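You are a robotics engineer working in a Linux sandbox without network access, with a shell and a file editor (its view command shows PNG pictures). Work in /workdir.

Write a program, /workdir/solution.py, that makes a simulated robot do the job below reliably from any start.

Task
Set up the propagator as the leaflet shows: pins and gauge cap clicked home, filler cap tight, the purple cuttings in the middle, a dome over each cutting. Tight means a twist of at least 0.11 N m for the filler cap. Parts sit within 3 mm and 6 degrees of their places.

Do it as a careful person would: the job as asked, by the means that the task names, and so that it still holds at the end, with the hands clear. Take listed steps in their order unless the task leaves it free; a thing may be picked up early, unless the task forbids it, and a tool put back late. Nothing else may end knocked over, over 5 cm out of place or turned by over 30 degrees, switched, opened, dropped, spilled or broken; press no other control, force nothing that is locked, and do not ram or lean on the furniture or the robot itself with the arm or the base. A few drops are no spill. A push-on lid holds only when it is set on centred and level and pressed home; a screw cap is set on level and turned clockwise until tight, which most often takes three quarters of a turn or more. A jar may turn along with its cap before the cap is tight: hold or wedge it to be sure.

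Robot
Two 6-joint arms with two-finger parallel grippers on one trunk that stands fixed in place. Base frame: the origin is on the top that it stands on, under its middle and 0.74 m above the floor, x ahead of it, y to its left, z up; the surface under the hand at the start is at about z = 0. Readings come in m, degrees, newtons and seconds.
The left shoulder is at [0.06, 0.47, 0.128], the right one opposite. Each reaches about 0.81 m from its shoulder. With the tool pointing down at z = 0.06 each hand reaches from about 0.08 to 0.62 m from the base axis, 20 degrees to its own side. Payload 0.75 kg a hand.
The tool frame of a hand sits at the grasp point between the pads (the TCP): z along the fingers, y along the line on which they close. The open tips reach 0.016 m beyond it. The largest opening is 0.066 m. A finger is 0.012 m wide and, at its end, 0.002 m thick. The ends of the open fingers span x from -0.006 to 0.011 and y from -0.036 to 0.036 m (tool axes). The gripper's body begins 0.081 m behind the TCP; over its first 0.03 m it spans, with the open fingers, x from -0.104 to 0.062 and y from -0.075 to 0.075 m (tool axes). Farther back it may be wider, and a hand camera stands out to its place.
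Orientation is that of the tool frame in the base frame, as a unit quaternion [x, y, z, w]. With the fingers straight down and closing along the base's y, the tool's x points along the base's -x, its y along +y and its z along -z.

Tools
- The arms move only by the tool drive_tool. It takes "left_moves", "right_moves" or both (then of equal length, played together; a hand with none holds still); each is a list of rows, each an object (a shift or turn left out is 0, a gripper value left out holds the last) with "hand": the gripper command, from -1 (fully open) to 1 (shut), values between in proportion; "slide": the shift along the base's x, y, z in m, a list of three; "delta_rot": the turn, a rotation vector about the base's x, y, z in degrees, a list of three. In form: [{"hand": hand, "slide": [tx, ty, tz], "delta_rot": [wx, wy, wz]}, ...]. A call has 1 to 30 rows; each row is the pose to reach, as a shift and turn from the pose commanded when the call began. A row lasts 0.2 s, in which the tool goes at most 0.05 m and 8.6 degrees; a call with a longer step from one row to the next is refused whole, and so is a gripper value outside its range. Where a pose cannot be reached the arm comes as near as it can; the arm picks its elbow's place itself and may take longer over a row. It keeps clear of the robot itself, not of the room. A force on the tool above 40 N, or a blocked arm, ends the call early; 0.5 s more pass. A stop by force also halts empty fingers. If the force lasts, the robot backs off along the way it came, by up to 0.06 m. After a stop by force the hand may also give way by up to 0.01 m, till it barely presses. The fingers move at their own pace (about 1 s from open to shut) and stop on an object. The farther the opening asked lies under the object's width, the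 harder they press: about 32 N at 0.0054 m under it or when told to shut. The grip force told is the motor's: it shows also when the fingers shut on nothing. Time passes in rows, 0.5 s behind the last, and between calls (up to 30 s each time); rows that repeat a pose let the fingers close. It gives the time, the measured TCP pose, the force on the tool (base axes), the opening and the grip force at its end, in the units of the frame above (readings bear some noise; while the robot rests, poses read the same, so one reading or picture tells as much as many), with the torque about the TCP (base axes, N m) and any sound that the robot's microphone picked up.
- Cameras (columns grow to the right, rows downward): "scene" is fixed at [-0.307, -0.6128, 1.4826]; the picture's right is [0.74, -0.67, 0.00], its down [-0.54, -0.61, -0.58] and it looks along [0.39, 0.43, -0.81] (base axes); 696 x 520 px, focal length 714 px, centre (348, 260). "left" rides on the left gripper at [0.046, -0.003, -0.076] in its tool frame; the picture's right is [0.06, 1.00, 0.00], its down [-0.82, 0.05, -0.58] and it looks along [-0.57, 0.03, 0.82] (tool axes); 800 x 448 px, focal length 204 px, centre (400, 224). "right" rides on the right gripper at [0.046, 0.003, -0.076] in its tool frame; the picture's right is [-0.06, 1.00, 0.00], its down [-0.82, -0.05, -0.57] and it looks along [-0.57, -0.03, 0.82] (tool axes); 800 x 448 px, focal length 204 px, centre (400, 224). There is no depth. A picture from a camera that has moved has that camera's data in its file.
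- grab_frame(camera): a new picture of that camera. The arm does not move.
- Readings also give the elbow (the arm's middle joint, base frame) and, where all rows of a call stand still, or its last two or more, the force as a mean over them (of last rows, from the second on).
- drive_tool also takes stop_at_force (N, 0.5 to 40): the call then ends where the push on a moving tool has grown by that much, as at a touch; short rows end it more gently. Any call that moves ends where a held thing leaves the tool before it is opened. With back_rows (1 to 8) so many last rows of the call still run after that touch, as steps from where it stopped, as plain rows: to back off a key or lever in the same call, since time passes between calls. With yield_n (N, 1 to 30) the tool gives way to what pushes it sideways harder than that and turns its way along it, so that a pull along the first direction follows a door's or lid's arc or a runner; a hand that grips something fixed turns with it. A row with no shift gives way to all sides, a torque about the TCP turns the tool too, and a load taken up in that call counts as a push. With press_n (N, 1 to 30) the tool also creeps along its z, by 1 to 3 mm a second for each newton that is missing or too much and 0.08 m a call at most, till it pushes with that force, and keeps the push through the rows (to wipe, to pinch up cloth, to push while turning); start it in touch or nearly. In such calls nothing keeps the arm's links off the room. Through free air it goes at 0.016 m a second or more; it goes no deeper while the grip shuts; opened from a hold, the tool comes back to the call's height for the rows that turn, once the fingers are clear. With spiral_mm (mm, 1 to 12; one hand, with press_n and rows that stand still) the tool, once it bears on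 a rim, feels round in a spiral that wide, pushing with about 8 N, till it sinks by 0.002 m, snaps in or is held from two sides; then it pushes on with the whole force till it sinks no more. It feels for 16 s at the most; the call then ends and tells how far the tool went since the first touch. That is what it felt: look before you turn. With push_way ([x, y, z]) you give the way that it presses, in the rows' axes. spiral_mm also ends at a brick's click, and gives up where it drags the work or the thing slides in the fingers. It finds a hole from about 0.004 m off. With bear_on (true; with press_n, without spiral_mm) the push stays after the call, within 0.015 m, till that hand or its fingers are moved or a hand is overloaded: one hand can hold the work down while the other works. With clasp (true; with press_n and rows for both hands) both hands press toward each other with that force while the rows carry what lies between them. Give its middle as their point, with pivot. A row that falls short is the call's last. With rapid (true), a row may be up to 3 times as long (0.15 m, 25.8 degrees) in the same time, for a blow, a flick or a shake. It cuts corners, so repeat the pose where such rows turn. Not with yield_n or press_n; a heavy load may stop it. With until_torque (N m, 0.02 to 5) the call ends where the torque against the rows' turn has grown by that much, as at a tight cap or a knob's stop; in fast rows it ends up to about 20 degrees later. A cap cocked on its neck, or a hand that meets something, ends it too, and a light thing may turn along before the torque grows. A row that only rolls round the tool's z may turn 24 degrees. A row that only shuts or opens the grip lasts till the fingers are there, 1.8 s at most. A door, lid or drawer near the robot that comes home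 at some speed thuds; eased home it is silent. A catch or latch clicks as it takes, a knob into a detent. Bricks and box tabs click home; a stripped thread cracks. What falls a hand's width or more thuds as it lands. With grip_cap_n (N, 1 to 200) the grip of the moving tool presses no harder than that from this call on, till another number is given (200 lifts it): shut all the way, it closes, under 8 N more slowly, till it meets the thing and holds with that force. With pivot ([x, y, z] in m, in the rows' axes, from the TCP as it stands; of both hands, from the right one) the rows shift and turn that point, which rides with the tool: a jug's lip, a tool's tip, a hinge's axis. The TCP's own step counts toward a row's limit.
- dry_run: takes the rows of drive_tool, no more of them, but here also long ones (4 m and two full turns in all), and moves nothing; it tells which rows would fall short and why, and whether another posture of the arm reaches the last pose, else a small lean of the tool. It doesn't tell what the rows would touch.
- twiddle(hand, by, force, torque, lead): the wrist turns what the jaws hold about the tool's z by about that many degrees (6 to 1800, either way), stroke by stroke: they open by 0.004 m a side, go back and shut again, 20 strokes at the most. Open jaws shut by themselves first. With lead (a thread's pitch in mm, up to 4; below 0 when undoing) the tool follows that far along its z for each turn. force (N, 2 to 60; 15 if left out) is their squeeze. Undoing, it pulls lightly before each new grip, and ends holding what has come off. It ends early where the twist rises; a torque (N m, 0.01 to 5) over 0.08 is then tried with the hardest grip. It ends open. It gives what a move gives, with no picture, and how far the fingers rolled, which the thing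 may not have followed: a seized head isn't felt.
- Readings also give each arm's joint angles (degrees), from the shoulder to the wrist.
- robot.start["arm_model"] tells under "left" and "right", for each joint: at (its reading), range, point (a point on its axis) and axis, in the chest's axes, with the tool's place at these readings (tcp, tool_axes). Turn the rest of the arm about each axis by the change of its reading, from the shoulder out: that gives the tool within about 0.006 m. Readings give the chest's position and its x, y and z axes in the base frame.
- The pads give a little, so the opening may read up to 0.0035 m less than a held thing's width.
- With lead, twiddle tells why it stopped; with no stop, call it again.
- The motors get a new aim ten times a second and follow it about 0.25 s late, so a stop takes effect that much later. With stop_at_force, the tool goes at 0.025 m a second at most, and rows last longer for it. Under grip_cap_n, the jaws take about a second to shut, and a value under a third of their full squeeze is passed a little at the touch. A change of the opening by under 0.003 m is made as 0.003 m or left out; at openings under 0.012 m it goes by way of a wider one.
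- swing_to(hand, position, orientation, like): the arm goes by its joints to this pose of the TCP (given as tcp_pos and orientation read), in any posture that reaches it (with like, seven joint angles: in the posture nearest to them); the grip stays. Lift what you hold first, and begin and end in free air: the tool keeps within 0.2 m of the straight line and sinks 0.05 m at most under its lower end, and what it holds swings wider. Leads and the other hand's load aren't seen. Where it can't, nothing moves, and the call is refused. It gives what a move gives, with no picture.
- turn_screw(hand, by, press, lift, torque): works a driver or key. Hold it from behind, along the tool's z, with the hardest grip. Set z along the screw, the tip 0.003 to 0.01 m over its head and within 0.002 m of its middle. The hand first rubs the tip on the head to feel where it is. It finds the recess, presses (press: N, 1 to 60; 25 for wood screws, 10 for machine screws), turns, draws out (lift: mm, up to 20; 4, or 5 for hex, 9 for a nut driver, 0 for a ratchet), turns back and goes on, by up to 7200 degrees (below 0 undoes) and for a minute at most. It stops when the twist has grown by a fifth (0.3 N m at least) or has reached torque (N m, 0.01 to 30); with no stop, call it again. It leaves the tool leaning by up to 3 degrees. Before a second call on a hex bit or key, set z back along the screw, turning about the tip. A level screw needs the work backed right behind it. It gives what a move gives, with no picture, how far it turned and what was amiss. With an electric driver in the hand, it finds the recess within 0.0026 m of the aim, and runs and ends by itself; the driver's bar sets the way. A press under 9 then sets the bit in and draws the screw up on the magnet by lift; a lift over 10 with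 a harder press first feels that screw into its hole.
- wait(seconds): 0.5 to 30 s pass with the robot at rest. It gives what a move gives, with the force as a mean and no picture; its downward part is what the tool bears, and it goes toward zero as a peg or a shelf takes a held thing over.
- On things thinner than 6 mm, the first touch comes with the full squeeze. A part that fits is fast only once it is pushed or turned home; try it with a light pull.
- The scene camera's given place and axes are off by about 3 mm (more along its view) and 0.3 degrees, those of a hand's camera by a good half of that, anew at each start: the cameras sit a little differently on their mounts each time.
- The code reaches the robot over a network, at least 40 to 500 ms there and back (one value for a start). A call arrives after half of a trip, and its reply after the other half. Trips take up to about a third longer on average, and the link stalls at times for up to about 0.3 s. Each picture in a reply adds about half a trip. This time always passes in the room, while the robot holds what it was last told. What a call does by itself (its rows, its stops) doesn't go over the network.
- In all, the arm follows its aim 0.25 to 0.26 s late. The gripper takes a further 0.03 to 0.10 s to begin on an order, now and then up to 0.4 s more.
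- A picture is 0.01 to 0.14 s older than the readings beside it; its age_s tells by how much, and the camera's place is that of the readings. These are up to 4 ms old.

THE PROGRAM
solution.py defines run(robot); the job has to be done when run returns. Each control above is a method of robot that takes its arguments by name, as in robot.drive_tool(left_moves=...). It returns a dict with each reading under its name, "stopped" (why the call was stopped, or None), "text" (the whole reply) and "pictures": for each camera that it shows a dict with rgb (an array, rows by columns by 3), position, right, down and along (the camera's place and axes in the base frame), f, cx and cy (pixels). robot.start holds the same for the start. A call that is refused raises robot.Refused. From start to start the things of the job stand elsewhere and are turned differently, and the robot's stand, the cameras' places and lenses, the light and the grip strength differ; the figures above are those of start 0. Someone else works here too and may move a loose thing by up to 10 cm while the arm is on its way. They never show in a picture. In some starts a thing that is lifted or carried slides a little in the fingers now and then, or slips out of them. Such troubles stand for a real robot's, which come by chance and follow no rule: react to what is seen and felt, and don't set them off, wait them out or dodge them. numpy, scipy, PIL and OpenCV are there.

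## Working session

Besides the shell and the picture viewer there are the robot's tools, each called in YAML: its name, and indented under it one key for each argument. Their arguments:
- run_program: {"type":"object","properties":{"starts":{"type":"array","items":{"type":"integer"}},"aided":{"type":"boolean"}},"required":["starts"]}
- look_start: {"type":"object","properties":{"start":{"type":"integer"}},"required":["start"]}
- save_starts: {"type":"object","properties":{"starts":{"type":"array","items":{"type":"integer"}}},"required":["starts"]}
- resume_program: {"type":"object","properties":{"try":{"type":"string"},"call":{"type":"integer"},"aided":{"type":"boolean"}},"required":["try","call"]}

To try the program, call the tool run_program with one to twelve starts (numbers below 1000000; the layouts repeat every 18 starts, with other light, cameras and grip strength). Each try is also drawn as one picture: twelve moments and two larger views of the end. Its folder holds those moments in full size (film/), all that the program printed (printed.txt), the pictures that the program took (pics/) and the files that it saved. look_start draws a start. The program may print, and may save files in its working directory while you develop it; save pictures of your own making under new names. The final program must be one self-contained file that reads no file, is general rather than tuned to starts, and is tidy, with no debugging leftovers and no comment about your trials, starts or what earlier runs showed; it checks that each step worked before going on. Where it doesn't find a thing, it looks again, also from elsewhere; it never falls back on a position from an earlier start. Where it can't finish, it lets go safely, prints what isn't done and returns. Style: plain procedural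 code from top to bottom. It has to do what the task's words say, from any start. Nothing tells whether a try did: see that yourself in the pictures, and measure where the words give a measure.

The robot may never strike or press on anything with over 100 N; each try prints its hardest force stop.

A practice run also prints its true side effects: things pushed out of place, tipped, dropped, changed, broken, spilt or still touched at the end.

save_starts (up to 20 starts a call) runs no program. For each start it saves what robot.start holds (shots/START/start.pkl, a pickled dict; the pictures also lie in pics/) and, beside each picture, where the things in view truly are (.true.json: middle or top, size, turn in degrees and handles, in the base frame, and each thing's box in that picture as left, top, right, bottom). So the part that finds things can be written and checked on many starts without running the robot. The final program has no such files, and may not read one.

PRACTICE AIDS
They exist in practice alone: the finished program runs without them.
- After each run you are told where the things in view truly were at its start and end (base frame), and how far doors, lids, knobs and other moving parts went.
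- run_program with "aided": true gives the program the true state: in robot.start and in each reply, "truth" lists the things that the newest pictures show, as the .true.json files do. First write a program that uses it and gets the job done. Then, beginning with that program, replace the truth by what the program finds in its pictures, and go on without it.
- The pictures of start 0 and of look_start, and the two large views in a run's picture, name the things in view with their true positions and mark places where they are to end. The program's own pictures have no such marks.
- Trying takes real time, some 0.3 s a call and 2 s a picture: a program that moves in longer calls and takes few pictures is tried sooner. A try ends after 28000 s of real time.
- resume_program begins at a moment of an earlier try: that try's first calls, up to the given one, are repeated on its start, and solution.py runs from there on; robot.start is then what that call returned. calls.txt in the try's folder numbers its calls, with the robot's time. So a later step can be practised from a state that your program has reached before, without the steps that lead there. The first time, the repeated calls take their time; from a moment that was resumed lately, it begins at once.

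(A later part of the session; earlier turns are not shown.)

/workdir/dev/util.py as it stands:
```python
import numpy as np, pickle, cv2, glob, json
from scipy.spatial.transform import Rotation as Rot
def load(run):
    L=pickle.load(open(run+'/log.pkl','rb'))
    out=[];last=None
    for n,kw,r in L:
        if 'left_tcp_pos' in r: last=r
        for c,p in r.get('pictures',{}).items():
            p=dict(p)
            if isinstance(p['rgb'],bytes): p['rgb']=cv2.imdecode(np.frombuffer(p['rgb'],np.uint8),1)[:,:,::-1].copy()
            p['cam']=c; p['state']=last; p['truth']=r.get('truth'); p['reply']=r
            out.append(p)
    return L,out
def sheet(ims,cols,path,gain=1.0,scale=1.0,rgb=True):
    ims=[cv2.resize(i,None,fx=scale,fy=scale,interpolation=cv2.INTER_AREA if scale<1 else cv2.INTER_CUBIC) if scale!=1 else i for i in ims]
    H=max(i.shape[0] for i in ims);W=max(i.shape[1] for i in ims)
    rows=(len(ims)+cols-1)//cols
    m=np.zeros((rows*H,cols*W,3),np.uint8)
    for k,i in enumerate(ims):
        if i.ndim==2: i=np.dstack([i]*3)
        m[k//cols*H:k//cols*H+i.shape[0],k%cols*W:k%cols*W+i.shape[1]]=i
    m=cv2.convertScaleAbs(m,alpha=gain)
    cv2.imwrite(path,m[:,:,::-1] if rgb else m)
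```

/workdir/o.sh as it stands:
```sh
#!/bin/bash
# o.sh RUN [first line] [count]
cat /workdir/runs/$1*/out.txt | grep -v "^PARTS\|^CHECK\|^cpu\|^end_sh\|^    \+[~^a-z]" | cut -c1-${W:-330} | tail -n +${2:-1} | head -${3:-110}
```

```bash
cd /workdir; wc -c src/*; head -c 28000 src/f_*.py
```

```text
12113 src/a_model.py
19484 src/b_see.py
16556 src/c_find.py
 7477 src/d_move.py
12512 src/e_plan.py
25832 src/f_job.py
93974 total


# ---------------------------------------------------------------- looking round

# The tool's x, y, z, yaw and lean for a round of pictures of the whole table.
SURVEY = {
    'right': [(0.25, 0, 0.22, 90, 15), (0.3, -0.05, 0.2, 45, 20), (0.27, -0.05, 0.24, 0, 0), (0.15, -0.14, 0.22, 0, -10),
              (0.12, -0.22, 0.18, 75, 0), (0.18, -0.2, 0.2, 120, 0), (0.33, -0.25, 0.2, 90, 0), (0.48, -0.2, 0.19, 150, 0),
              (0.42, -0.08, 0.2, 70, 15), (0.38, -0.14, 0.2, 0, 0), (0.46, -0.2, 0.2, 0, 15), (0.42, -0.3, 0.2, -20, 10)],
    'left': [(0.27, 0.2, 0.2, 0, 0), (0.16, 0.2, 0.22, 0, -10), (0.2, 0.17, 0.2, -90, 0), (0.32, 0.1, 0.18, -60, 15),
             (0.38, 0.2, 0.22, 0, 0), (0.46, 0.22, 0.2, 0, 15), (0.36, 0.3, 0.2, -100, 0), (0.1, 0.2, 0.18, 0, 0),
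             (0.14, 0.24, 0.18, -180, 0), (0.26, 0.33, 0.18, -140, -10), (0.3, 0.45, 0.22, -90, 0),
             (0.28, 0.6, 0.18, -90, 0), (0.45, 0.6, 0.18, -90, 0), (0.43, 0.5, 0.22, 0, 0), (0.28, 0.52, 0.22, 0, 0),
             (0.35, 0.5, 0.2, 80, 0)]}


def pictures_from(hand, tools):
    views = []
    make_way_for(hand)
    grip(hand, MAX_OPENING)
    for tool in tools:
        while clearance(height_maps(), apply(tool, gripper_points(MAX_OPENING))) < 20 * MM and tool[2, 3] < 0.3:
            tool = shifted(tool, UP * 0.02)
        try:
            travel(hand, tool)
        except Setback:
            pass
        views.append(look(hand))
        world['open view'][hand] = views[-1]
    return views


def survey(turned=0):
    return [view for hand, stations in SURVEY.items() for view in pictures_from(
        hand, [pose((x, y, z), tool_axes(yaw + turned, lean)) for x, y, z, yaw, lean in stations])]


def look_around(spot):
    """Pictures of one spot from four sides, as far as the nearer arm gets there."""
    hand, stations = min(HANDS, key=lambda hand: norm(spot - SHOULDER[hand])), []
    height = 0.17 + np.clip(spot[2] - 0.06, 0, 0.05)
    ways = [turn(UP * bearing * DEG)[:, 0] for bearing in range(0, 360, 30)]
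    around = spot + np.mgrid[-1:2:2, -1:2:2, -1:2:2].reshape(3, -1).T * 0.015
    for offset, yaw in [(reach * way, yaw) for reach in (0.05, 0.1, 0.16) for way in ways for yaw in range(0, 360, 30)]:
        tool = pose([*(spot + offset)[:2], height], tool_axes(yaw))
        joints = joints_for(hand, tool)
        if comfortable(joints) and min(norm((tool[:3, 3] - foot)[:2]) for foot in (SHOULDER[hand], 0)) > 0.17:
            view = dict(world['open view'][hand], joints=joints)
            camera = camera_pose(view)
            if sample(view['free'], project(view, camera, around)[0]).all():
                stations.append((camera[:2, 3] - spot[:2], joints[5], tool))
    chosen = {min(range(len(stations)), key=lambda k: norm(stations[k][0] - 0.13 * way[:2]) + 0.01 * abs(stations[k][1]))
              for way in ways[::3] if stations}
    return pictures_from(hand, [stations[k][2] for k in sorted(chosen, key=lambda k: stations[k][1])])


def sight(view, part, *doubts, least=0.5, caution=0.05):
    """Find a part in a view, allowing in turn for each of these doubts about its pose. The best fit is kept, but one
    that needs the larger doubts has to be better by the caution. Returns None if too little of the part is in view."""
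    if len(part_edges(part, view)['pixels']) < (30 if part['kind'] == 'deck' else 15):
        return None
    start, best, slots = remember(), (least, None), part['slots']
    for k, sigma in enumerate(doubts[:1] + doubts):
        handicap = 0.05 * k + (caution - 0.05) * (k > 1)
        if best[0] > 0.95 - handicap:
            break
        loosen(slots, sigma)
        spread = world['cov'][np.ix_(slots, slots)] + 1e-10 * np.eye(6)
        share, change = match(view, part, rough=k > 0) or 0, (world['mean'] - start[0])[slots]
        merit = share - handicap - 0.01 * max(change @ np.linalg.solve(spread, change) - 9, 0)
        if merit > best[0]:
            best = merit, remember()
        recall(start)
    if best[1]:
        recall(best[1])
    return bool(best[1])


def forget(part):
    world['parts'] = [other for other in world['parts'] if other is not part]


def still_there(part, views):
    nearest, memory = clearest_views(part, views, 3), remember()
    shares = [match(view, part, least=2) for view in nearest]
    recall(memory)
    shares = [share for share in shares if share is not None]
    return len(shares) < 2 or max(shares) > 0.35


def search(kind, suspect=None, turned=0):
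    """Look again: round the last known place of a part that gave trouble, or else all over the table."""
    spot = middle(suspect) if suspect else None
    views = look_around(spot) if suspect else survey(turned)
    for part in world['parts']:
        if part is suspect or not part['done'] and (not suspect or norm(middle(part) - spot) < 0.15) \
                and not still_there(part, views):
            forget(part)
    known = len(world['parts'])
    find_parts(views, missing_kinds(), spot, [(kind, part_pose(suspect), doubt(2, 2, 3, 3))] if suspect else [])
    for part in world['parts'][known:]:
        for view in clearest_views(part, views, 4):
            begin_view(view)
            match(view, part, (2, 1.5), least=0.5)
        around = np.hypot(TABLE_X[:, None] - middle(part)[0], TABLE_Y - middle(part)[1]) < RADIUS[part['kind']] + 15 * MM
        world['room'][around] = np.minimum(world['room'][around], RACK_HEIGHT * in_rack(part['kind'], own_pose(part)))


def find_base():
    """If the trough has been lost from sight: find it, or the deck on it, at its new place."""
    if world['base lost']:
        base = (placed('deck') + placed('trough'))[0]
        old, views = part_pose(base), look_around(middle(base))
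        guesses = [(base['kind'], old, doubt(1, 0.05, 0.1, 0.3))] + sightings(views, [base['kind']], middle(base), old[2, 3])
        quality, frame = max([try_sighting(*guess, views) for guess in guesses if guess[1][:3, 0] @ old[:3, 0] > 0],
                             key=lambda entry: entry[0])
        require(quality > 0.3, 'the trough is not to be seen')
        set_part(base, frame, doubt(2, 0.05, 0.1, 1))
        watch_base(clearest_views(base, views, 1)[0])


# ---------------------------------------------------------------- taking and setting down

# For each kind (mm): how well it is lined up, how far above its final place it counts as in, and where it is let go.
FIT = {'deck': (1.0, 3.5, 0.5), 'pin': (0.6, 17.5, 9), 'filler cap': (0.7, 8, 3), 'tube': (0.6, 47, 1.5),
       'float': (0.8, 65, 2), 'gauge cap': (0.6, 6.5, 3), 'pot': (1.5, 6, 1), 'cutting': (1.5, 8, 3), 'dome': (0.9, 5.5, 1)}
# How far a part may be seen from its final place: sideways and upwards (mm), and in tilt (degrees).
LIMITS = np.array([2.5, 2.5, 5])
# The rise in torque over that of the free thread at which the filler cap counts as tight (N m).
TIGHT = 0.16


def placed(kind):
    return [part for part in of_kind(kind) if part['done']]


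def site_pose(site):
    """Where the leaflet wants a part: on the trough for the deck, and on the deck for everything else."""
    return part_pose(placed('trough' if site[0] == 'deck' else 'deck')[0]) @ seat(site)


def watch_base(view):
    """Measure the trough again, or the deck once that is on it; all that is in place goes along with it."""
    base = (placed('deck') + placed('trough'))[0]
    doubts = doubt(0.3, 0.05, 0.02, 0.1), doubt(1.5, 0.5, 0.05, 0.5), doubt(5, 0.1, 0.05, 2)
    world['base lost'] = sight(view, base, *doubts, least=0.4 if base['kind'] == 'deck' else 0.6) is False
    require(not world['base lost'], 'the trough has moved')
    for part in world['parts']:
        if part['done'] and part is not base:
            frame = site_pose(part['site']) if 'site' in part else shifted(part_pose(base), -UP * base['site'][2] * MM)
            set_part(part, frame, doubt(0.5, 0.5, 0.5, 1))


def grip_doubt(part, across, along, pivot):
    """How a held part may be off: across the pads and along its own axis (mm), and pivoted between them (degrees)."""
    held = own_pose(part)
    turns = jacobian(apply(held, UP * HOLD[part['kind']][0] * MM), np.eye(3), held[:3, 3])
    shifts = np.column_stack([np.diag([across, across / 3, across]), held[:3, 2] * along]) * MM
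    return np.hstack([np.vstack([shifts, 0 * shifts]), turns * [across * 0.7, pivot, across * 0.7] * DEG])


def sight_held(view, part):
    """Measure a held part. It is slow to be thought to have shifted, unless it has met something."""
    doubts = [grip_doubt(part, *sizes) for sizes in ((0.1, 0.1, 0.2), (0.7, 2.5, 6), (1.5, 6, 18))]
    return sight(view, part, *doubts, least=0.3, caution=0.05 if part['caught'] else 0.2)


def leaf_pixel(view, part):
    return project(view, camera_pose(view), apply(pose_in_view(part, view), UP * 0.07))[0]


def leaves_in_hand(view, part, half):
    """A patch of the picture around the leaves of a held cutting, bright where they are."""
    image = cv2.GaussianBlur(likeness(view, 'leaf'), (0, 0), 2)
    return cv2.getRectSubPix(image, (2 * half, 2 * half), leaf_pixel(view, part).tolist())


def follow_leaves(view, part):
    """Little of a cutting's plug shows in the fingers, so its leaves tell whether it has moved.
    The plug's outline then tells how much of that is a slide, and how much a pivot between the pads."""
    fits = cv2.matchTemplate(leaves_in_hand(view, part, 85), part['leaves'], cv2.TM_CCOEFF_NORMED)
    _, fit, _, corner = cv2.minMaxLoc(fits)
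    shift, held, tried = np.array(corner) - 30, part['frame'], []
    row, pinch = leaf_pixel(view, part)[1] + shift[1], pose(apply(held, UP * HOLD['cutting'][0] * MM))
    for slide, pivot in [(slide, pivot) for slide in range(-4, 8) for pivot in range(-16, 17)]:
        part['frame'] = pinch @ pose(axes=turn([0, pivot * DEG, 0])) @ inverse(pinch) @ held @ pose(-slide * MM * UP)
        miss = abs(leaf_pixel(view, part)[1] - row)
        if miss < 2.5 and fit > 0.55 and abs(shift[0]) < 10:
            edges = part_edges(part, view)
            outline = contrast(view, edges, edges['pixels']).sum() / (len(edges['pixels']) + 10)
            tried.append((outline - 0.025 * abs(slide) - 0.018 * abs(pivot) - 0.01 * miss ** 2, len(tried), part['frame']))
    part['frame'] = max(tried)[2] if tried else held
    return bool(tried)


def still_gripping(part):
    return world['reply'][part['hand'] + '_width'] > HOLD[part['kind']][1] * MM / 2


def check_held(view, part):
    require(still_gripping(part), f'the {part["kind"]} has slipped out')
    seen = follow_leaves(view, part) if part['kind'] == 'cutting' else sight_held(view, part) is not False
    require(seen, f'the {part["kind"]} has shifted in the fingers')


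def take_hold(hand, part, take):
    kind = part['kind']
    _, width, squeeze = HOLD[kind]
    tilted = part_pose(part)[2, 2] < 0.85
    doubts = [doubt(across, 0.05, 0.05, across * (2 if tilted else 0.3)) for across in (0.5, 4)]

    def tool():
        return off_the_table(kind, squared(part) @ take)

    def is_there(least):
        view = look(hand)
        seen = sight(view, part, *doubts, least=least)
        return leaf_shares(part, [view]).max() > (least if seen else 0.7) if kind == 'cutting' else seen

    hover = apply(part_pose(part), hull_points(kind))[:, 2].max() - apply(tool(), UP * TIP)[2] + 15 * MM
    grip(hand, width * MM + SPARE_OPENING)
    travel(hand, shifted(tool(), UP * hover))
    require(is_there(0.5), f'the {kind} is not where it was')
    settle(hand, shifted(tool(), UP * (hover - 8 * MM)), 2 * MM, (0, 0))
    require(descend(hand, shifted(tool(), UP * 2.5 * MM)), f'the fingers do not get down to the {kind}')
    require(is_there(0.4), f'the {kind} has moved')
    for higher in (0, 2 * MM):
        grip(hand, width * MM + SPARE_OPENING)
        settle(hand, shifted(tool(), UP * higher), 1.3 * MM, [0] * 6, upright=1)
        if world['reply'][hand + '_wrist_force'][2] > 15:
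            move(hand, shifted(tool_pose(hand), UP * 1 * MM), free=False)
        excess = grip(hand, 0, squeeze) / MM - width
        if excess < 2:
            break
    require(-(10 if kind == 'cutting' else 4.5) < excess < 2, f'the fingers missed the {kind}')
    held = inverse(tool_pose(hand)) @ part_pose(part)
    part.update(origin=(part_pose(part), tool_pose(hand)), caught=False)
    set_part(part, shifted(held, [0, -apply(held, UP * HOLD[kind][0] * MM)[1], 0]), np.zeros(6), hand)
    loosen(part['slots'], grip_doubt(part, 0.6, 0.3, 2))
    if kind == 'cutting':
        part['leaves'] = leaves_in_hand(look(hand), part, 55)


def pick(hand, part, take):
    take_hold(hand, part, take)
    rise(hand, 0.04 if in_rack(part['kind'], part['origin'][0]) else 0.025, 0.01)
    require(still_gripping(part), f'the {part["kind"]} has slipped out')
    if part['kind'] not in ('float', 'cutting'):
        check_held(look(hand), part)


def holding_at(part, frame, axes):
    """The tool's pose, turned about like these axes, that brings a held part to this pose."""
    held = own_pose(part)
    if part['kind'] == 'deck':
        return frame @ inverse(held)
    axes = turn(np.cross(axes @ held[:3, 2], frame[:3, 2])) @ axes
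    return pose(frame[:3, 3] - axes @ held[:3, 3], axes)


def let_go(hand, part, frame):
    kind = part['kind']
    grip(hand, HOLD[kind][1] * MM + SPARE_OPENING)
    set_part(part, frame, doubt(0.7, 0.5, 1, 0.5))
    rise(hand, apply(frame, hull_points(kind))[:, 2].max() - apply(tool_pose(hand), UP * TIP)[2] + 30 * MM, 0.01)


def set_aside(hand, part, place, put):
    """Set the held part down on the table, or back in its rack."""
    gap = 0.035 if in_rack(part['kind'], place) else 0.012
    travel(hand, shifted(holding_at(part, place, put[:3, :3]), UP * gap))
    view = look(hand)
    require(still_gripping(part), f'the {part["kind"]} has slipped out')
    if part['kind'] != 'cutting':
        sight_held(view, part)
    refine(view, [other for other in world['parts'] if not other['hand'] and not other['done']], 0.25)
    put = off_the_table(part['kind'], holding_at(part, place, put[:3, :3]))
    settle(hand, shifted(put, UP * (gap - 6 * MM)), 1 * MM)
    descend(hand, put)
    let_go(hand, part, place)


# ---------------------------------------------------------------- putting together

def watch_both(hand, part):
    view = look(hand)
    check_held(view, part)
    if placed('deck'):
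        watch_base(view)


def is_in(part, site):
    off = inverse(site_pose(site)) @ part_pose(part)
    return norm(off[:2, 3]) < 3.5 * MM and off[2, 3] < FIT[part['kind']][1] * MM and off[2, 2] > np.cos(8 * DEG)


def line_up(hand, part, site, put, offset):
    """Hold the part at this offset from its final place, and correct by eye until it is there."""
    within = FIT[part['kind']][0] * MM
    for attempt in range(5):
        watch_both(hand, part)
        tool = shifted(holding_at(part, site_pose(site), put[:3, :3]), offset)
        off = site_pose(site)[:3, 3] + offset - part_pose(part)[:3, 3]
        turned = norm(twist_to(tool_pose(hand), tool)[3:]) / (0.5 if site[0] == 'deck' else 2)
        if norm(off[:2]) < within * (1 + 0.2 * attempt) and abs(off[2]) < 3.5 * MM and turned < DEG:
            return
        settle(hand, tool, 0.9 * within, (4, 2, 0.5, -1))


def lower(hand, part, site, put, offset):
    descend(hand, shifted(holding_at(part, site_pose(site), put[:3, :3]), offset))


def insert(hand, part, site, put):
    """Bring the held part into its site, as far as it goes without force. If it catches, lift it and try again,
    also a little to each side: first along the camera's line of sight, where the eye is least sure."""
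    kind = part['kind']
    _, inside, release = np.array(FIT[kind]) * MM
    gaps = np.array(GAPS[kind]) * MM
    if kind == 'deck':
        travel(hand, shifted(put, UP * 0.08 - put[:3, 0] * 0.035))
        watch_base(look(hand))
    travel(hand, shifted(holding_at(part, site_pose(site), put[:3, :3]), UP * (gaps[0] + 8 * MM)))
    for gap in gaps[:-1]:
        line_up(hand, part, site, put, UP * gap)
        lower(hand, part, site, put, UP * (gaps[-1] + 2 * MM))
    across = 1.7 * MM * unit(put[:3, 1] * [1, 1, 0])
    along = np.cross(UP, across)
    for aside in (0 * UP, 0 * UP, along, -along, across, -across):
        line_up(hand, part, site, put, UP * gaps[-1] + aside)
        lower(hand, part, site, put, UP * max(release, inside - 5 * MM) + aside)
        watch_both(hand, part)
        if is_in(part, site):
            if inside - 5 * MM > release:
                lower(hand, part, site, put, UP * release + aside)
            if part_pose(part)[2, 3] < site_pose(site)[2, 3] + release + 7 * MM:
                return
        part['caught'] = True
        rise(hand, site_pose(site)[2, 3] + gaps[-1] + 2 * MM - part_pose(part)[2, 3], 0.01)
    raise Setback(f'the {kind} does not go in')


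def screw_tight(hand, part, site):
    """Turn the cap down in quarter turns that keep clear of the pin, until the torque has risen well over the goal.
    A push from above holds the trough on the table."""
    home, torques = holding_at(part, site_pose(site), tool_pose(hand)[:3, :3]), []
    for _ in range(14):
        push(hand, shifted(home, UP * (tool_pose(hand)[2, 3] - home[2, 3] - 1 * MM)), 5)
        for _ in range(9):
            torques.append(roll(hand, 10 * DEG))
            if len(torques) > 1 and min(torques[-2:]) > np.clip(np.percentile(torques, 30), 0.05, 0.15) + TIGHT:
                return
        move(hand, tool_pose(hand), free=False)
        grip(hand, HOLD['filler cap'][1] * MM + 8 * MM)
        settle(hand, shifted(home, UP * max(tool_pose(hand)[2, 3] - home[2, 3], 0)), 1 * MM)
        require(grip(hand, 0) > 0.025, 'the filler cap has come off')
    let_go(hand, part, site_pose(site))
    raise Setback('the filler cap does not get tight')


def fingertips_over(part, last_hand):
    """The hand and the tool's pose with which the shut fingertips rest on top of a part."""
    kind, maps = part['kind'], height_maps(part)
    top = shifted(squared(part), UP * (HEIGHT[kind] - HOLD[kind][0] * MM + TIP - PINCH[2]))
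    ways = [(cost + abs(lean) / 15 + (hand != last_hand), hand, yaw, lean)
            for (hand, _), found in ways_to_hold(kind, top, maps, 0.02).items() for cost, yaw, lean in found[:2]]
    for _, hand, yaw, lean in sorted(ways):
        make_way_for(hand)
        if can_go(hand, top @ grasp(kind, yaw, lean)):
            return hand, top[:3, :3] @ tool_axes(yaw, lean)
    raise Setback(f'no hand gets to the {kind}')


def click_home(hand, part, site):
    """Push on the part's top with the shut fingertips, harder and harder until it snaps in."""
    hand, axes = fingertips_over(part, hand)

    def touching(frame):
        return pose(apply(frame, UP * HEIGHT[part['kind']]) - axes @ [PINCH[0], 0, TIP], axes)

    grip(hand, 0)
    travel(hand, shifted(touching(part_pose(part)), UP * 0.02))
    watch_base(look(hand))
    above = max(part_pose(part)[2, 3] - site_pose(site)[2, 3], 0) + 5 * MM
    settle(hand, shifted(touching(site_pose(site)), UP * above), 1 * MM, (3, 1.5, 0))
    move(hand, touching(site_pose(site)), 0.004, free=False)
    try:
        for force in range(6, 40, 5):
            if not world['snapped']:
                push(hand, touching(site_pose(site)), force)
    except Setback:
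        pass
    set_part(part, site_pose(site), doubt(0.7, 0.5, 1, 0.5))
    rise(hand, 0.03)
    return hand


def sits_right(part, site):
    off = inverse(site_pose(site)) @ part_pose(part)
    return (np.array([norm(off[:2, 3]) / MM, abs(off[2, 3]) / MM, np.arccos(min(off[2, 2], 1)) / DEG]) < LIMITS).all()


def inspect(hand, part, site):
    """See that a part which has been let go is in its place. From above, a cutting shows only its leaves."""
    grip(hand, MAX_OPENING)
    view = look(hand)
    if placed('deck'):
        watch_base(view)
    if part['kind'] == 'cutting':
        seen = leaf_shares(part, [view])[0 if part['purple'] else 1] > 0.5
    else:
        seen = sight(view, part, doubt(0.3, 0.5, 0.3, 0.2), doubt(0.7, 4, 1.5, 0.5), doubt(4, 4, 5, 2), least=0.4)
    require(seen and sits_right(part, site), f'the {part["kind"]} does not sit right')


def bring(part, site):
    """One go at a part. Returns whether it is in its place, or has only been set aside for another grasp."""
    kind, clicks = part['kind'], part['kind'] in ('pin', 'gauge cap')
    if not clicks and kind != 'filler cap' and sits_right(part, site):
        return True
    hand, take, put, place = plan_transfer(part, shifted(site_pose(site), UP * FIT[kind][2] * MM))
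    if kind == 'filler cap' and is_in(part, site):
        take_hold(hand, part, inverse(squared(part)) @ put)
    elif not (clicks and is_in(part, site)):
        pick(hand, part, take)
        if place is not None:
            set_aside(hand, part, place, put)
            return False
        world['snapped'] = False
        insert(hand, part, site, put)
    if kind == 'filler cap':
        screw_tight(hand, part, site)
    if part['hand']:
        let_go(hand, part, part_pose(part) if clicks else site_pose(site))
    for _ in range(2):
        if clicks and not world['snapped']:
            hand = click_home(hand, part, site)
    inspect(hand, part, site)
    if clicks and not world['snapped']:
        print(f'the {kind} is pressed right down, but no snap was heard')
    return True


def way_back(part):
    """Where a held part can be put back, and the tool's pose for that: where it came from, but a cutting on the table."""
    hand, maps = part['hand'], height_maps()
    if part['kind'] == 'cutting' and part_pose(part)[2, 2] > 0.85:
        for place in resting_places(part, maps):
            for yaw in (0, 45, -45, 90, -90):
                put = holding_at(part, place, turn(UP * yaw * DEG) @ tool_pose(hand)[:3, :3])
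                if (comfortable(joints_for(hand, put)) and clearance(maps, apply(put, gripper_points(0.05))) > 5 * MM
                        and can_go(hand, put)):
                    return place, put
    return part['origin']


def free_hands():
    """Put back whatever is still held, and lift both hands clear."""
    for part in [part for part in world['parts'] if part['hand']]:
        try:
            require(still_gripping(part), 'it has slipped out')
            set_aside(part['hand'], part, *way_back(part))
        except Setback:
            set_part(part, part_pose(part), doubt(5, 5, 5, 5))
    for hand in HANDS:
        if tool_pose(hand)[2, 3] < 0.2:
            grip(hand, min(world['reply'][hand + '_width'] + 8 * MM, MAX_OPENING))
            rise(hand, 0.06, 0.01)


def install(site, suspect=None):
    """Bring a part to its site, starting over after each setback. Returns whether it is there."""
    kind, searches, known = site[0], 0, len(of_kind(site[0]))
    world['tried'] = []
    for _ in range(16):
        try:
            if suspect:
                free_hands()
                find_base()
                search(kind, suspect)
                suspect = None
            parts = [part for part in of_kind(kind) if not part['done'] and part['purple'] == ('purple' in site)]
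            if not parts or len(of_kind(kind)) < known:
                if searches == 2:
                    break
                searches += 1
                search(kind, turned=25 * searches)
                continue
            suspect = min(parts, key=lambda part: norm(middle(part) - site_pose(site)[:3, 3]))
            if bring(suspect, site):
                suspect.update(done=True, site=site)
                return True
            suspect = None
        except MISHAPS as trouble:
            print(f'{trouble}; trying again')
    return False


# The leaflet's steps: the kind of part, its place along the deck and the height of its foot (mm).
SITES = ([('deck', 0, 52)] + [('pin', x, -6.2) for x in PIN_X]
         + [('filler cap', NECK_X, 15.5), ('tube', TUBE_X, -36.2), ('float', TUBE_X, -34.2), ('gauge cap', TUBE_X, 27.8)]
         + [('pot', x, -10.2) for x in POT_X]
         + [('cutting', x, -8.2, colour) for x, colour in zip(POT_X, ('green', 'purple', 'purple', 'green'))]
         + [('dome', x, 18.6) for x in POT_X])


def prepare(robot):
    """Look over the table until the deck and the trough are found."""
    for turned in (0, 25, -25):
        reset_world()
        world.update(robot=robot, room=np.zeros((len(TABLE_X), len(TABLE_Y))))
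        call('wait', seconds=0.5)
        for hand in HANDS:
            regain_aim(hand)
        understand(survey(turned))
        if of_kind('deck') and of_kind('trough'):
            of_kind('trough')[0]['done'] = True
            return
    raise Setback('the deck and the trough are not to be found')


def open_sites():
    return [site for site in SITES if not any(part.get('site') == site and part['done'] for part in world['parts'])]


def assemble():
    for site in open_sites():
        require(install(site), f'the {site[0]} cannot be put in its place')


def check_domes():
    """The domes stand loose and close together, so see that none was disturbed by a later one."""
    views = look_around(middle(placed('deck')[0]) + UP * 0.04)
    for dome in [dome for dome in placed('dome') if not still_there(dome, views)]:
        dome['done'] = False
        require(install(dome['site'], dome), 'a dome has come off its pot')


def withdraw():
    for step in (free_hands, lambda: make_way_for('left'), lambda: make_way_for('right')):
        try:
            step()
        except MISHAPS as trouble:
            print(trouble)


def run(robot):
    try:
        prepare(robot)
        assemble()
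        check_domes()
    except MISHAPS as trouble:
        print(trouble)
    withdraw()
    print('not done: ' + ', '.join(site[0] for site in open_sites()) if open_sites() else 'the propagator is set up')
```

```bash
cd /workdir; W=170 ./o.sh 030_start36 1 140
```

```text
== INSTALL ('deck', 0, 52)
PLAN 93 v28 deck@[232 191  13] left take yaw-3 tilt0 put yaw8 tilt0 
  shut 18.9 26.4
  lined 119 v33 [ 0.03  0.36 13.19]
  lower [0. 0. 0.] off [0.55 0.87 1.13]
  MISFIT 127 v35 deck [ 0.28 -0.06  0.18] 
== INSTALL ('pin', -166, -6.2)
PLAN 129 v36 pin@[167 -69   8] ax[-1.   -0.06 -0.02] left take yaw-176 tilt1 put yaw-59 tilt0 via [0.165 0.094 0.008]
  shut 15.4 25.7
PLAN 155 v40 pin@[174  78   8] ax[ 0.5  -0.87  0.  ] left take yaw-59 tilt40 put yaw84 tilt50 
  shut 15.4 26.0
  v42 held pin [0.96]  [-0.   0.4 -1.5] [-0.3 -0.2  0.4]
  lined 191 v46 [-0.06  0.11 27.84]
  lower [ 0.  0. 12.] off [-0.05 -0.18 15.02]
  lower [0. 0. 9.] off [ 1.59 -0.83 10.8 ]
  shut 0.0 17.7
  push 208 6 [0.2, -1.1, 18.5] [ 1.07 -1.45  4.  ] yaw-30 tilt1
   [209 drive_tool] heard: snap
  push 209 11 [3.0, -2.0, 17.0] [ 0.39 -1.09  2.12] yaw-29 tilt0
  MISFIT 213 v49 pin [0.65 0.   0.74] 
== INSTALL ('pin', 166, -6.2)
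PLAN 216 v50 pin@[ 143 -148    8] ax[-0.76 -0.65 -0.02] right take yaw-139 tilt40 put yaw9 tilt50 
  v50 see pin [0.27, 0.24, 0.93]  [-2.4  9.9 -0.1] [-0.   0.  -0.9]
  shut 15.6 26.1
  v52 held pin [0.35, 0.39, 0.93, 0.94]  [-0.1 -3.4 -0. ] [ 0.6  0.3 -0.6]
  v53 see deck [0.18, 0.19, 0.38, 0.36] FAIL [0. 0. 0.] [0. 0. 0.]
!! 237 v53 the trough has moved; trying again
SEARCH 262 v59 pin {}
  after search ['pin@[322 331  65]', 'pin@[ 143 -148    7] ax[-0.77 -0.64 -0.04]'] []
PLAN 278 v63 pin@[ 143 -148    7] ax[-0.77 -0.64 -0.04] right take yaw-140 tilt42 put yaw99 tilt50 
  v63 see pin [0.14, 0.16, 0.93]  [-1.  10.7 -0. ] [-0.2  0.2 -0.6]
  shut 15.6 26.0
  v65 held pin [0.35, 0.56, 0.89, 0.92]  [ 0.3 -3.  -1.2] [ 0.3 -1.5 -0.5]
  v66 see deck [0.38, 0.35, 0.52, 0.51] FAIL [0. 0. 0.] [0. 0. 0.]
!! 299 v66 the trough has moved; trying again
SEARCH 324 v72 pin {}
  after search ['pin@[322 331  65]', 'pin@[ 143 -146    6] ax[-0.77 -0.64 -0.03]'] []
PLAN 340 v76 pin@[ 143 -146    6] ax[-0.77 -0.64 -0.03] right take yaw39 tilt1 put yaw149 tilt0 via [0.13  0.045 0.008]
  v76 see pin [0.54, 0.98]  [1.7 1.  0.5] [-0.2  0.3  0. ]
  shut 15.4 25.7
  v78 held pin [0.34, 0.66, 0.79, 0.92]  [-0.2 -2.8 -0.4] [-0.   0.1  0.2]
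PLAN 368 v80 pin@[146  36   8] ax[ 0.87 -0.5   0.  ] left take yaw-30 tilt40 put yaw-95 tilt49 
  v80 see pin [0.45, 0.97, 0.97]  [ 3.3 -4.4 -0.1] [-0.  -0.   0.2]
  shut 15.6 26.0
  lined 394 v84 [ 0.34 -0.28 25.09]
  lower [ 0.  0. 12.] off [-0.43 -0.02 15.77]
  lower [0. 0. 9.] off [-1.04 -0.06 11.9 ]
  shut 0.0 20.6
  push 409 6 [-4.1, 8.2, 16.4] [ 2.02 -0.65 13.39] yaw-60 tilt16
  push 410 11 [0.1, 2.0, 19.5] [ 1.75 -0.55  9.5 ] yaw-59 tilt15
  push 411 16 [-0.7, -0.2, 20.6] [0.23 0.24 5.79] yaw-59 tilt15
   [412 drive_tool] heard: snap
  push 412 21 [-4.3, 5.7, 22.9] [-0.57  1.34  2.75] yaw-59 tilt14
  MISFIT 416 v87 pin [0.8  0.19 0.44] 
== INSTALL ('filler cap', -134, 15.5)
PLAN 418 v88 filler cap@[284 503   8] left take yaw-89 tilt0 put yaw-35 tilt0 
  shut 30.6 25.7
  lined 440 v92 [-0.15 -0.42 15.33]
  lower [0. 0. 3.] off [-0.32  0.34  4.82]
  push 444 5 [2.2, -2.8, 14.0] [-0.02  0.17  0.9 ] yaw-35 tilt0
  shut 30.4 26.0
  push 459 5 [2.0, -1.7, 11.1] [ 0.19 -0.11  0.87] yaw-35 tilt0
  shut 30.6 26.0
  push 473 5 [1.7, -2.8, 14.4] [ 0.14 -0.45  0.65] yaw-35 tilt0
  shut 30.4 26.3
  push 487 5 [0.9, -1.0, 10.7] [-0.81  0.58  0.84] yaw-35 tilt0
  shut 30.4 25.8
  push 501 5 [0.0, -0.1, 13.8] [ 0.21 -0.35  0.92] yaw-35 tilt0
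  shut 30.6 25.9
  push 515 5 [-1.0, -0.4, 12.6] [0.   0.56 0.77] yaw-35 tilt0
  shut 30.4 26.3
  push 529 5 [1.5, -0.8, 13.0] [ 0.43 -0.1   0.87] yaw-35 tilt0
  screwed 56 0.06 [0.08, 0.07, 0.12, 0.22, 0.25, 0.36]
  MISFIT 536 v94 filler cap [ 0.02 -0.53  0.72] 
== INSTALL ('tube', 134, -36.2)
PLAN 539 v95 tube@[ 481 -186   36] right take yaw0 tilt30 put yaw98 tilt30 
  v95 see tube [0.3, 0.93, 0.93]  [ 5.9 -1.1  0. ] [0.1 0.  0.1]
  shut 21.1 17.5
  v97 held tube [0.47, 0.49, 0.5, 0.56]  [-1.1 -1.   0.1] [ 0.8 -1.  -0.5]
  v98 held tube [0.38, 0.38, 0.49, 0.43]  [ 0.7  0.  -0.4] [-0.1  0.8  0.1]
  v99 held tube [0.43, 0.43, 0.53, 0.45]  [-0.3 -0.1  0.2] [-0.  -0.2  0. ]
  lined 566 v99 [ 0.01 -0.15 56.01]
  BLOCKED 568 [5.6, 5.7, 0.3]
  lower [ 0.  0. 42.] off [-5.18  0.36 52.72]
  v100 held tube [0.28, 0.28, 0.45, 0.38] FAIL [0. 0. 0.] [0. 0. 0.]
!! 570 v100 the tube has shifted in the fingers; trying again
  v101 held tube [0.22, 0.22, 0.43, 0.53] FAIL [0. 0. 0.] [0. 0. 0.]
SEARCH 580 v102 tube {}
  after search ['tube@[ 475 -182   38]'] []
PLAN 596 v106 tube@[ 475 -182   38] right take yaw135 tilt28 put yaw99 tilt29 
  v106 see tube [0.16, 0.69, 0.71]  [ 0.6  4.2 -0.3] [-0.1  0.1 -0.2]
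  shut 21.1 17.4
  v108 held tube [0.42, 0.43, 0.42, 0.42]  [-0.1 -2.  -0.1] [ 1.2 -0.3 -0.7]
  v109 held tube [0.44, 0.44, 0.45, 0.43]  [0.5 0.1 0. ] [-0.1  0.3  0. ]
  v110 held tube [0.37, 0.37, 0.48, 0.45]  [ 0.  -0.   0.1] [ 0.  -0.1 -0. ]
  v111 held tube [0.42, 0.42, 0.47, 0.42]  [-0.4 -0.1  0.2] [ 0.  -0.5 -0. ]
  v112 held tube [0.44, 0.44, 0.43, 0.43]  [ 0.2 -0.   0.1] [ 0. -0. -0.]
  v113 held tube [0.43, 0.43, 0.51, 0.5]  [-0.2 -0.1 -0.1] [ 0.1 -0.1 -0. ]
  lined 644 v113 [ 0.01  0.8  57.89]
  lower [ 0.  0. 42.] off [-1.96  0.05 43.49]
  v114 held tube [0.26, 0.26, 0.39, 0.48] FAIL [0. 0. 0.] [0. 0. 0.]
!! 648 v114 the tube has shifted in the fingers; trying again
  LEG 648 right [-0.07 20.   20.  ]
  v115 held tube [0.16, 0.16, 0.28, 0.31] FAIL [0. 0. 0.] [0. 0. 0.]
SEARCH 659 v116 tube {}
  after search ['tube@[ 532 -181   11] ax[ 0.36 -0.93  0.09]'] []
PLAN 674 v120 tube@[ 532 -181   11] ax[ 0.36 -0.93  0.09] right take yaw111 tilt5 put yaw149 tilt4 via [0.115 0.054 0.008]
  v120 see tube [0.18, 0.84, 0.83]  [ 3.3  2.2 -0.2] [-0.1 -0.   0.1]
  shut 20.5 16.9
  v122 held tube [0.48, 0.51, 0.52, 0.53]  [-0.2 -1.9 -0.7] [ 0.  -0.4  1.4]
  v123 held tube [0.51, 0.51, 0.55, 0.57]  [-0.2  0.1  0.1] [ 0.   0.  -0.1]
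PLAN 708 v124 tube@[146  36  10] ax[ 0.86 -0.5   0.07] left take yaw-30 tilt36 put yaw-95 tilt50 
  v124 see tube [0.43, 0.93, 0.93]  [ 1.6 -6.2 -1.2] [0.2 0.3 2.7]
  shut 22.0 16.9
  lined 735 v128 [-0.19  0.21 57.06]
  lower [ 0.  0. 42.] off [-0.4  0.1 43. ]
  lower [0. 0. 2.] off [-0.64  0.5   2.06]
  MISFIT 747 v130 tube [ 0.78 -0.05  0.22] 
== INSTALL ('float', 134, -34.2)
PLAN 750 v131 float@[ 401 -134   48] right take yaw14 tilt30 put yaw54 tilt29 
  v131 see float [0.55, 0.58, 0.85]  [ 6.4 -0.2  0. ] [0.1 0.  0.1]
  shut 5.3 22.6
  v133 held float [0.53, 0.51, 0.48, 0.9]  [ 2.2 -2.8 -1.8] [ 1.5  2.1 -0.8]
  lined 772 v134 [ 0.85 -0.38 70.81]
  lower [ 0.  0. 60.] off [ 1.05  0.22 60.88]
  v135 held float [0.29, 0.29, 0.56, 0.78] FAIL [0. 0. 0.] [0. 0. 0.]
!! 775 v135 the float has shifted in the fingers; trying again
  LEG 775 right [-1.46 20.   -2.8 ]
  BLOCKED 781 [0.5, -1.8, -2.6]
SEARCH 785 v137 float {}
  after search [] ['float']
SEARCH 799 v141 float {'turned': 25}
  after search ['float@[ 403 -198   10] ax[0.04 0.99 0.14]'] []
PLAN 890 v169 float@[ 403 -198   10] ax[0.04 0.99 0.14] right take yaw-92 tilt7 put yaw120 tilt0 via [0.102 0.124 0.004]
  v169 see float [0.05, 0.51, 0.57] FAIL [0. 0. 0.] [0. 0. 0.]
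!! 894 v169 the float is not where it was; trying again
SEARCH 896 v170 float {}
  after search ['float@[ 401 -193   18] ax[-0.01  0.93  0.37]'] []
PLAN 912 v174 float@[ 401 -193   18] ax[-0.01  0.93  0.37] right take yaw90 tilt21 put yaw-30 tilt0 via [0.086 0.108 0.004]
  v174 see float [0.73, 0.76, 0.94]  [3.  6.  0.1] [ 0.  -0.   0.7]
```

```bash
cd /workdir; ls runs/030_start36 | head -20; head -20 runs/030_start36/out.txt | cut -c1-400; cat dev/t26.py; cat dev/E.py; cat dev/show.py
```

```text
calls.txt
dev.pkl
film
film.png
out.txt
pics
printed.txt
solution.py
end_share 0.31
end_share 0.85
cpu understand 66.84
PARTS dome@[468 161  46] q1.00; dome@[474 249  46] q1.00; dome@[474 321  46] q1.00; trough@[347 168  30] q1.00; dome@[456  72  46] q1.00; pin@[167 -69   8] ax[-1.   -0.06 -0.02] q0.99; pin@[ 143 -148    8] ax[-0.76 -0.65 -0.02] q0.99; filler cap@[284 503   8] q0.99; cutting@[493 390  51] q0.98; cutting@[329 429  53] q0.98; cutting@[ 94 285  49] q0.97; cutting@[263 427  53] q0.96; pot@[104 -61  20]
CHECKPOINT ('deck', 0, 52) 91
== INSTALL ('deck', 0, 52)
PLAN 93 v28 deck@[232 191  13] left take yaw-3 tilt0 put yaw8 tilt0 
  shut 18.9 26.4
  lined 119 v33 [ 0.03  0.36 13.19]
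  lower [0. 0. 0.] off [0.55 0.87 1.13]
  MISFIT 127 v35 deck [ 0.28 -0.06  0.18] 
CHECKPOINT ('pin', -166, -6.2) 127
== INSTALL ('pin', -166, -6.2)
PLAN 129 v36 pin@[167 -69   8] ax[-1.   -0.06 -0.02] left take yaw-176 tilt1 put yaw-59 tilt0 via [0.165 0.094 0.008]
  shut 15.4 25.7
PLAN 155 v40 pin@[174  78   8] ax[ 0.5  -0.87  0.  ] left take yaw-59 tilt40 put yaw84 tilt50 
  shut 15.4 26.0
  v42 held pin [0.96]  [-0.   0.4 -1.5] [-0.3 -0.2  0.4]
  lined 191 v46 [-0.06  0.11 27.84]
  lower [ 0.  0. 12.] off [-0.05 -0.18 15.02]
from E import *
from t5 import roomimg
# offline survey on dev runs: t26.py RUN_startS ...
def truth(s):
    seen={}
    for x in sorted(glob.glob(f'/workdir/shots/{s%18}/pics/*.true.json')):
        d=json.load(open(x))
        for t in (d if isinstance(d,list) else d.get('things',d.get('truth',[]))): seen[(t['name'],tuple(t['centre']))]=t
    return list(seen.values())
def check(T):
    o=[]
    for p in world['parts']:
        c=[t for t in T if KIND.get(t['name'],t['name'])==p['kind'] or p['kind'] in t['name'] and p['kind'] in('pin','filler cap','gauge cap')];m=middle(p);F=part_pose(p)
        t=min(c,key=lambda t:norm(t['centre']-m)) if c else None
        if t and norm(m-t['centre'])<.02:
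            e=(m-t['centre'])*1e3
            o.append('%s%s q%.2f(%.0f %.0f %.0f)'%(p['kind'],'' if p['purple']==('purple' in t['name']) else ' WRONGCOLOUR',p['quality'],*e)+(' yaw %.1f'%((np.arctan2(F[1,0],F[0,0])/DEG-t['yaw']+180)%360-180) if p['kind'] in('deck','trough') else ''))
        else: o.append('%s q%.2f AT %s'%(p['kind'],p['quality'],np.round(m*1e3).astype(int)))
    print('; '.join(sorted(o)),'MISSING',missing_kinds())
if __name__=='__main__':
  for run in sys.argv[1:]:
    D=loaddev(run);s=int(run.split('start')[1]);reset_world();V=[v[0] for v in D['views'][:28]]
    for v in V: mask_fingers(v)
    t=time.time();understand(V);print(run,round(time.time()-t));check(truth(s))
    for h in HANDS: print(' ',h,arm_values(h,OFFSET)/DEG,arm_values(h,FLEX)/DEG,arm_values(h,MOUNT)*1e3)
    world['cache']={};pickle.dump(dict(world),open('/tmp/u_%s.pkl'%run,'wb'));cv2.imwrite('/tmp/room_%s.png'%run,roomimg()[:,:,::-1])
import sys,os,time
from util import load,sheet,pickle,glob,json
for f in sorted(glob.glob('/workdir/src/[a-z]_*.py')): exec(compile(open(f).read(),f,'exec'))
np.set_printoptions(suppress=True,linewidth=200,precision=2)
def bright(im,v): return (255*np.clip(im/v['white']*.8,0,1)**.8).astype(np.uint8)
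def overlay(view,edges,size=400,offs=None,box=None):
    u=edges['pixels']
    if len(u)==0: return np.zeros((size,size,3),np.uint8)
    c=(u.min(0)+u.max(0))/2;r=(u.max(0)-u.min(0)).max()/2+8
    if box is not None: c,r=box
    S=size/2/r;M=np.array([[S,0,size/2-S*c[0]],[0,S,size/2-S*c[1]]])
    im=bright(cv2.warpAffine(view['rgb'],M,(size,size),flags=cv2.INTER_CUBIC),view)
    for k,(p,n,i) in enumerate(zip(u,edges['normals'],edges['inside'])):
        q=p*S+M[:,2];col=(255,255,0) if i=='' else (0,255,255) if i in('ring','clear') else (255,0,255)
        cv2.circle(im,tuple(np.round(q*16).astype(int)),20,col,-1,cv2.LINE_AA,4)
    return im
KIND={'propagator trough':'trough','propagator deck':'deck','wick pot':'pot','green cutting':'cutting','purple cutting':'cutting','plant dome':'dome','gauge tube':'tube','gauge float':'float'}
def truth_frame(t): return pose([*t['centre'][:2],t['foot_top_z'][0]],turn(UP*t['yaw']*DEG))
def lying(c,yaw,kind): 
    R=turn(UP*yaw*DEG)@turn([0,np.pi/2,0]);return pose(np.array([c[0],c[1],RADIUS[kind]])-R[:,2]*HEIGHT[kind]/2,R)
def views_of(run):
    L,P=load('/workdir/runs/'+run);return L,[make_view(p['cam'],p,p['state']) if p['cam']!='scene' else None for p in P]
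def loadw(run):
    w,V,L=pickle.load(open('/tmp/w_%s.pkl'%run,'rb'));world.clear();world.update(w)
    T={}
    for n,kw,r in L:
        for t in r.get('truth') or []: T[(t['name'],tuple(t['centre']))]=t
    return V,L,list(T.values())
def crops(V,point,n=4,size=220,rad=.06,colour=None,part=None):
    point=np.array(point,float);out=[]
    c=[]
    for v in V:
        C=camera_pose(v);u,d=project(v,C,point[None])
        if d[0]>.02 and sample(v['free'],u)[0]: c.append((norm(point-C[:3,3]),len(c),v,u[0],d[0]))
    for _,_,v,u,d in sorted(c)[:n]:
        r=rad*v['f']/d;S=size/2/r;M=np.array([[S,0,size/2-S*u[0]],[0,S,size/2-S*u[1]]])
        if part is not None: im=overlay(v,part_edges(part,v),size,box=(u,r))
        elif colour: im=np.dstack([(255*np.clip(cv2.warpAffine(likeness(v,colour),M,(size,size)),0,1)).astype(np.uint8)]*3)
        else: im=bright(cv2.warpAffine(v['rgb'],M,(size,size),flags=cv2.INTER_CUBIC),v)
        out.append(im)
    return out+[np.zeros((size,size,3),np.uint8)]*(n-len(out))
def loaddev(run):
    D=pickle.load(open(glob.glob('/workdir/runs/%s*/dev.pkl'%run)[0],'rb'))
    for v,s,n in D['views']: v['rgb']=cv2.imdecode(v['rgb'],1)[:,:,::-1].copy();v['free']=cv2.imdecode(v['free'],0)
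    return D
def restore(s):
    world.clear();world.update(pickle.loads(s));world['cache']={}
    if world.get('room') is not None: world['room']=world['room']*1e-3
from E import *
# show.py RUN cols size  v[:kind[:radius_mm]] ...   (kind '-' = no overlay)
D=loaddev(sys.argv[1]);cols=int(sys.argv[2]);size=int(sys.argv[3]);ims=[]
for a in sys.argv[4:]:
    a=a.split(':');n=int(a[0]);v=D['views'][n][0];s=D['views'][n][1] or next((x[1] for x in D['views'][n::-1] if x[1]),None) or list(D['cps'].values())[0];restore(s)
    kinds=a[1].replace('_',' ').split(',') if len(a)>1 else [];C=camera_pose(v);T=true_tool(v['hand'],v['joints'])
    ps=[p for p in world['parts'] if p['kind'] in kinds and p['hand'] in(None,v['hand'])]
    if len(a)>2:
        c=project(v,C,apply(pose_in_view(([p for p in ps if p['hand']] or [min([p for p in ps if p['kind']==kinds[0]],key=lambda p:norm(middle(p)-T[:3,3]))])[0],v),[[0,0,float(a[3][1:] or 0)*MM]]) if len(a)>3 and a[3][0]=='f' else apply(T,[PINCH+[0,0,float(a[3])*MM if len(a)>3 else 0]]))[0][0];r=float(a[2]);W=H=size;S=size/2/r
    else: c=np.array([400,224]);S=size/800;W,H=size,int(448*S)
    M=np.array([[S,0,W/2-S*c[0]],[0,S,H/2-S*c[1]]]);im=bright(cv2.warpAffine(v["rgb"],M,(W,H),flags=cv2.INTER_CUBIC)*float(os.environ.get("G",1)),v)
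    for p in ps:
        e=part_edges(p,v)
        if not len(e['pixels']): continue
        off,cl=edge_offsets(v,e,1.5)
        for u,o,k in zip(e['pixels'],off,cl): cv2.circle(im,tuple(np.round((u*S+M[:,2])*16).astype(int)),18,(0,255,0) if k>.5 and abs(o)<1 else (255,0,255),-1,cv2.LINE_AA,4)
    cv2.putText(im,a[0],(3,15),0,.5,(255,255,0));ims.append(im)
sheet(ims,cols,'/workdir/v/a.png')
```

```bash
cd /workdir; sed -n 325,375p <(cat src/a_*.py src/b_*.py)
```

```text
    def about(point):
        return np.hstack([np.eye(6)[:, :3], jacobian(point, np.eye(3), origin)])

    matrix[:, slots[MOUNT]] = -about(camera_pose(view)[:3, 3]) @ axes
    if not held:
        matrix[:, slots[OFFSET]] = -jacobian(points, lines, origin)
        matrix[:, slots[FLEX]] = matrix[:, slots[OFFSET]] * load
        matrix[:, slots[SLOP]] = -about(tool[:3, 3])
    if part:
        matrix[:, part['slots']] = axes if held else np.eye(6)
    return matrix


# ---------------------------------------------------------------- pictures

def project(view, camera, points):
    """Pixels and depths of points."""
    local = (points - camera[:3, 3]) @ camera[:3, :3]
    depth = local[..., 2]
    return local[..., :2] / np.maximum(depth, 1e-3)[..., None] * view['f'] + view['centre'], depth


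def sample(image, pixels):
    size = pixels.shape[:-1] + image.shape[2:]
    if not pixels.size:
        return np.zeros(size)
    grid = pixels.reshape(-1, pixels.shape[-2], 2).astype(np.float32)
    return cv2.remap(image, grid, None, cv2.INTER_LINEAR).reshape(size)


def on_finger(points, side, opening):
    return (points + [0, opening / 2, 0]) * [1, side, 1]


def mask_fingers(view):
    camera = nudged(view['mount'], arm_values(view['hand'], MOUNT))
    free = np.ones(view['rgb'].shape[:2], np.uint8)
    for side in (-1, 1):
        corners = project(view, camera, on_finger(FINGER_OUTLINE, side, view['opening']))[0]
        cv2.fillPoly(free, [np.round(corners).astype(np.int32)], 0)
    view['free'] = cv2.erode(free, np.ones((7, 7)), borderValue=0)
    world['cache'].clear()


def make_view(hand, picture, reply):
    """A picture with its arm's readings, the fingers masked out and the table's colour taken as white."""
    joints = read_joints(hand, reply)
    left, _, right = np.linalg.svd(np.array([picture['right'], picture['down'], picture['along']]).T)
    view = {'hand': hand, 'joints': joints, 'opening': reply[hand + '_width'], 'rgb': picture['rgb'],
            'f': picture['f'], 'centre': np.array([picture['cx'], picture['cy']]) - 0.5,
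```

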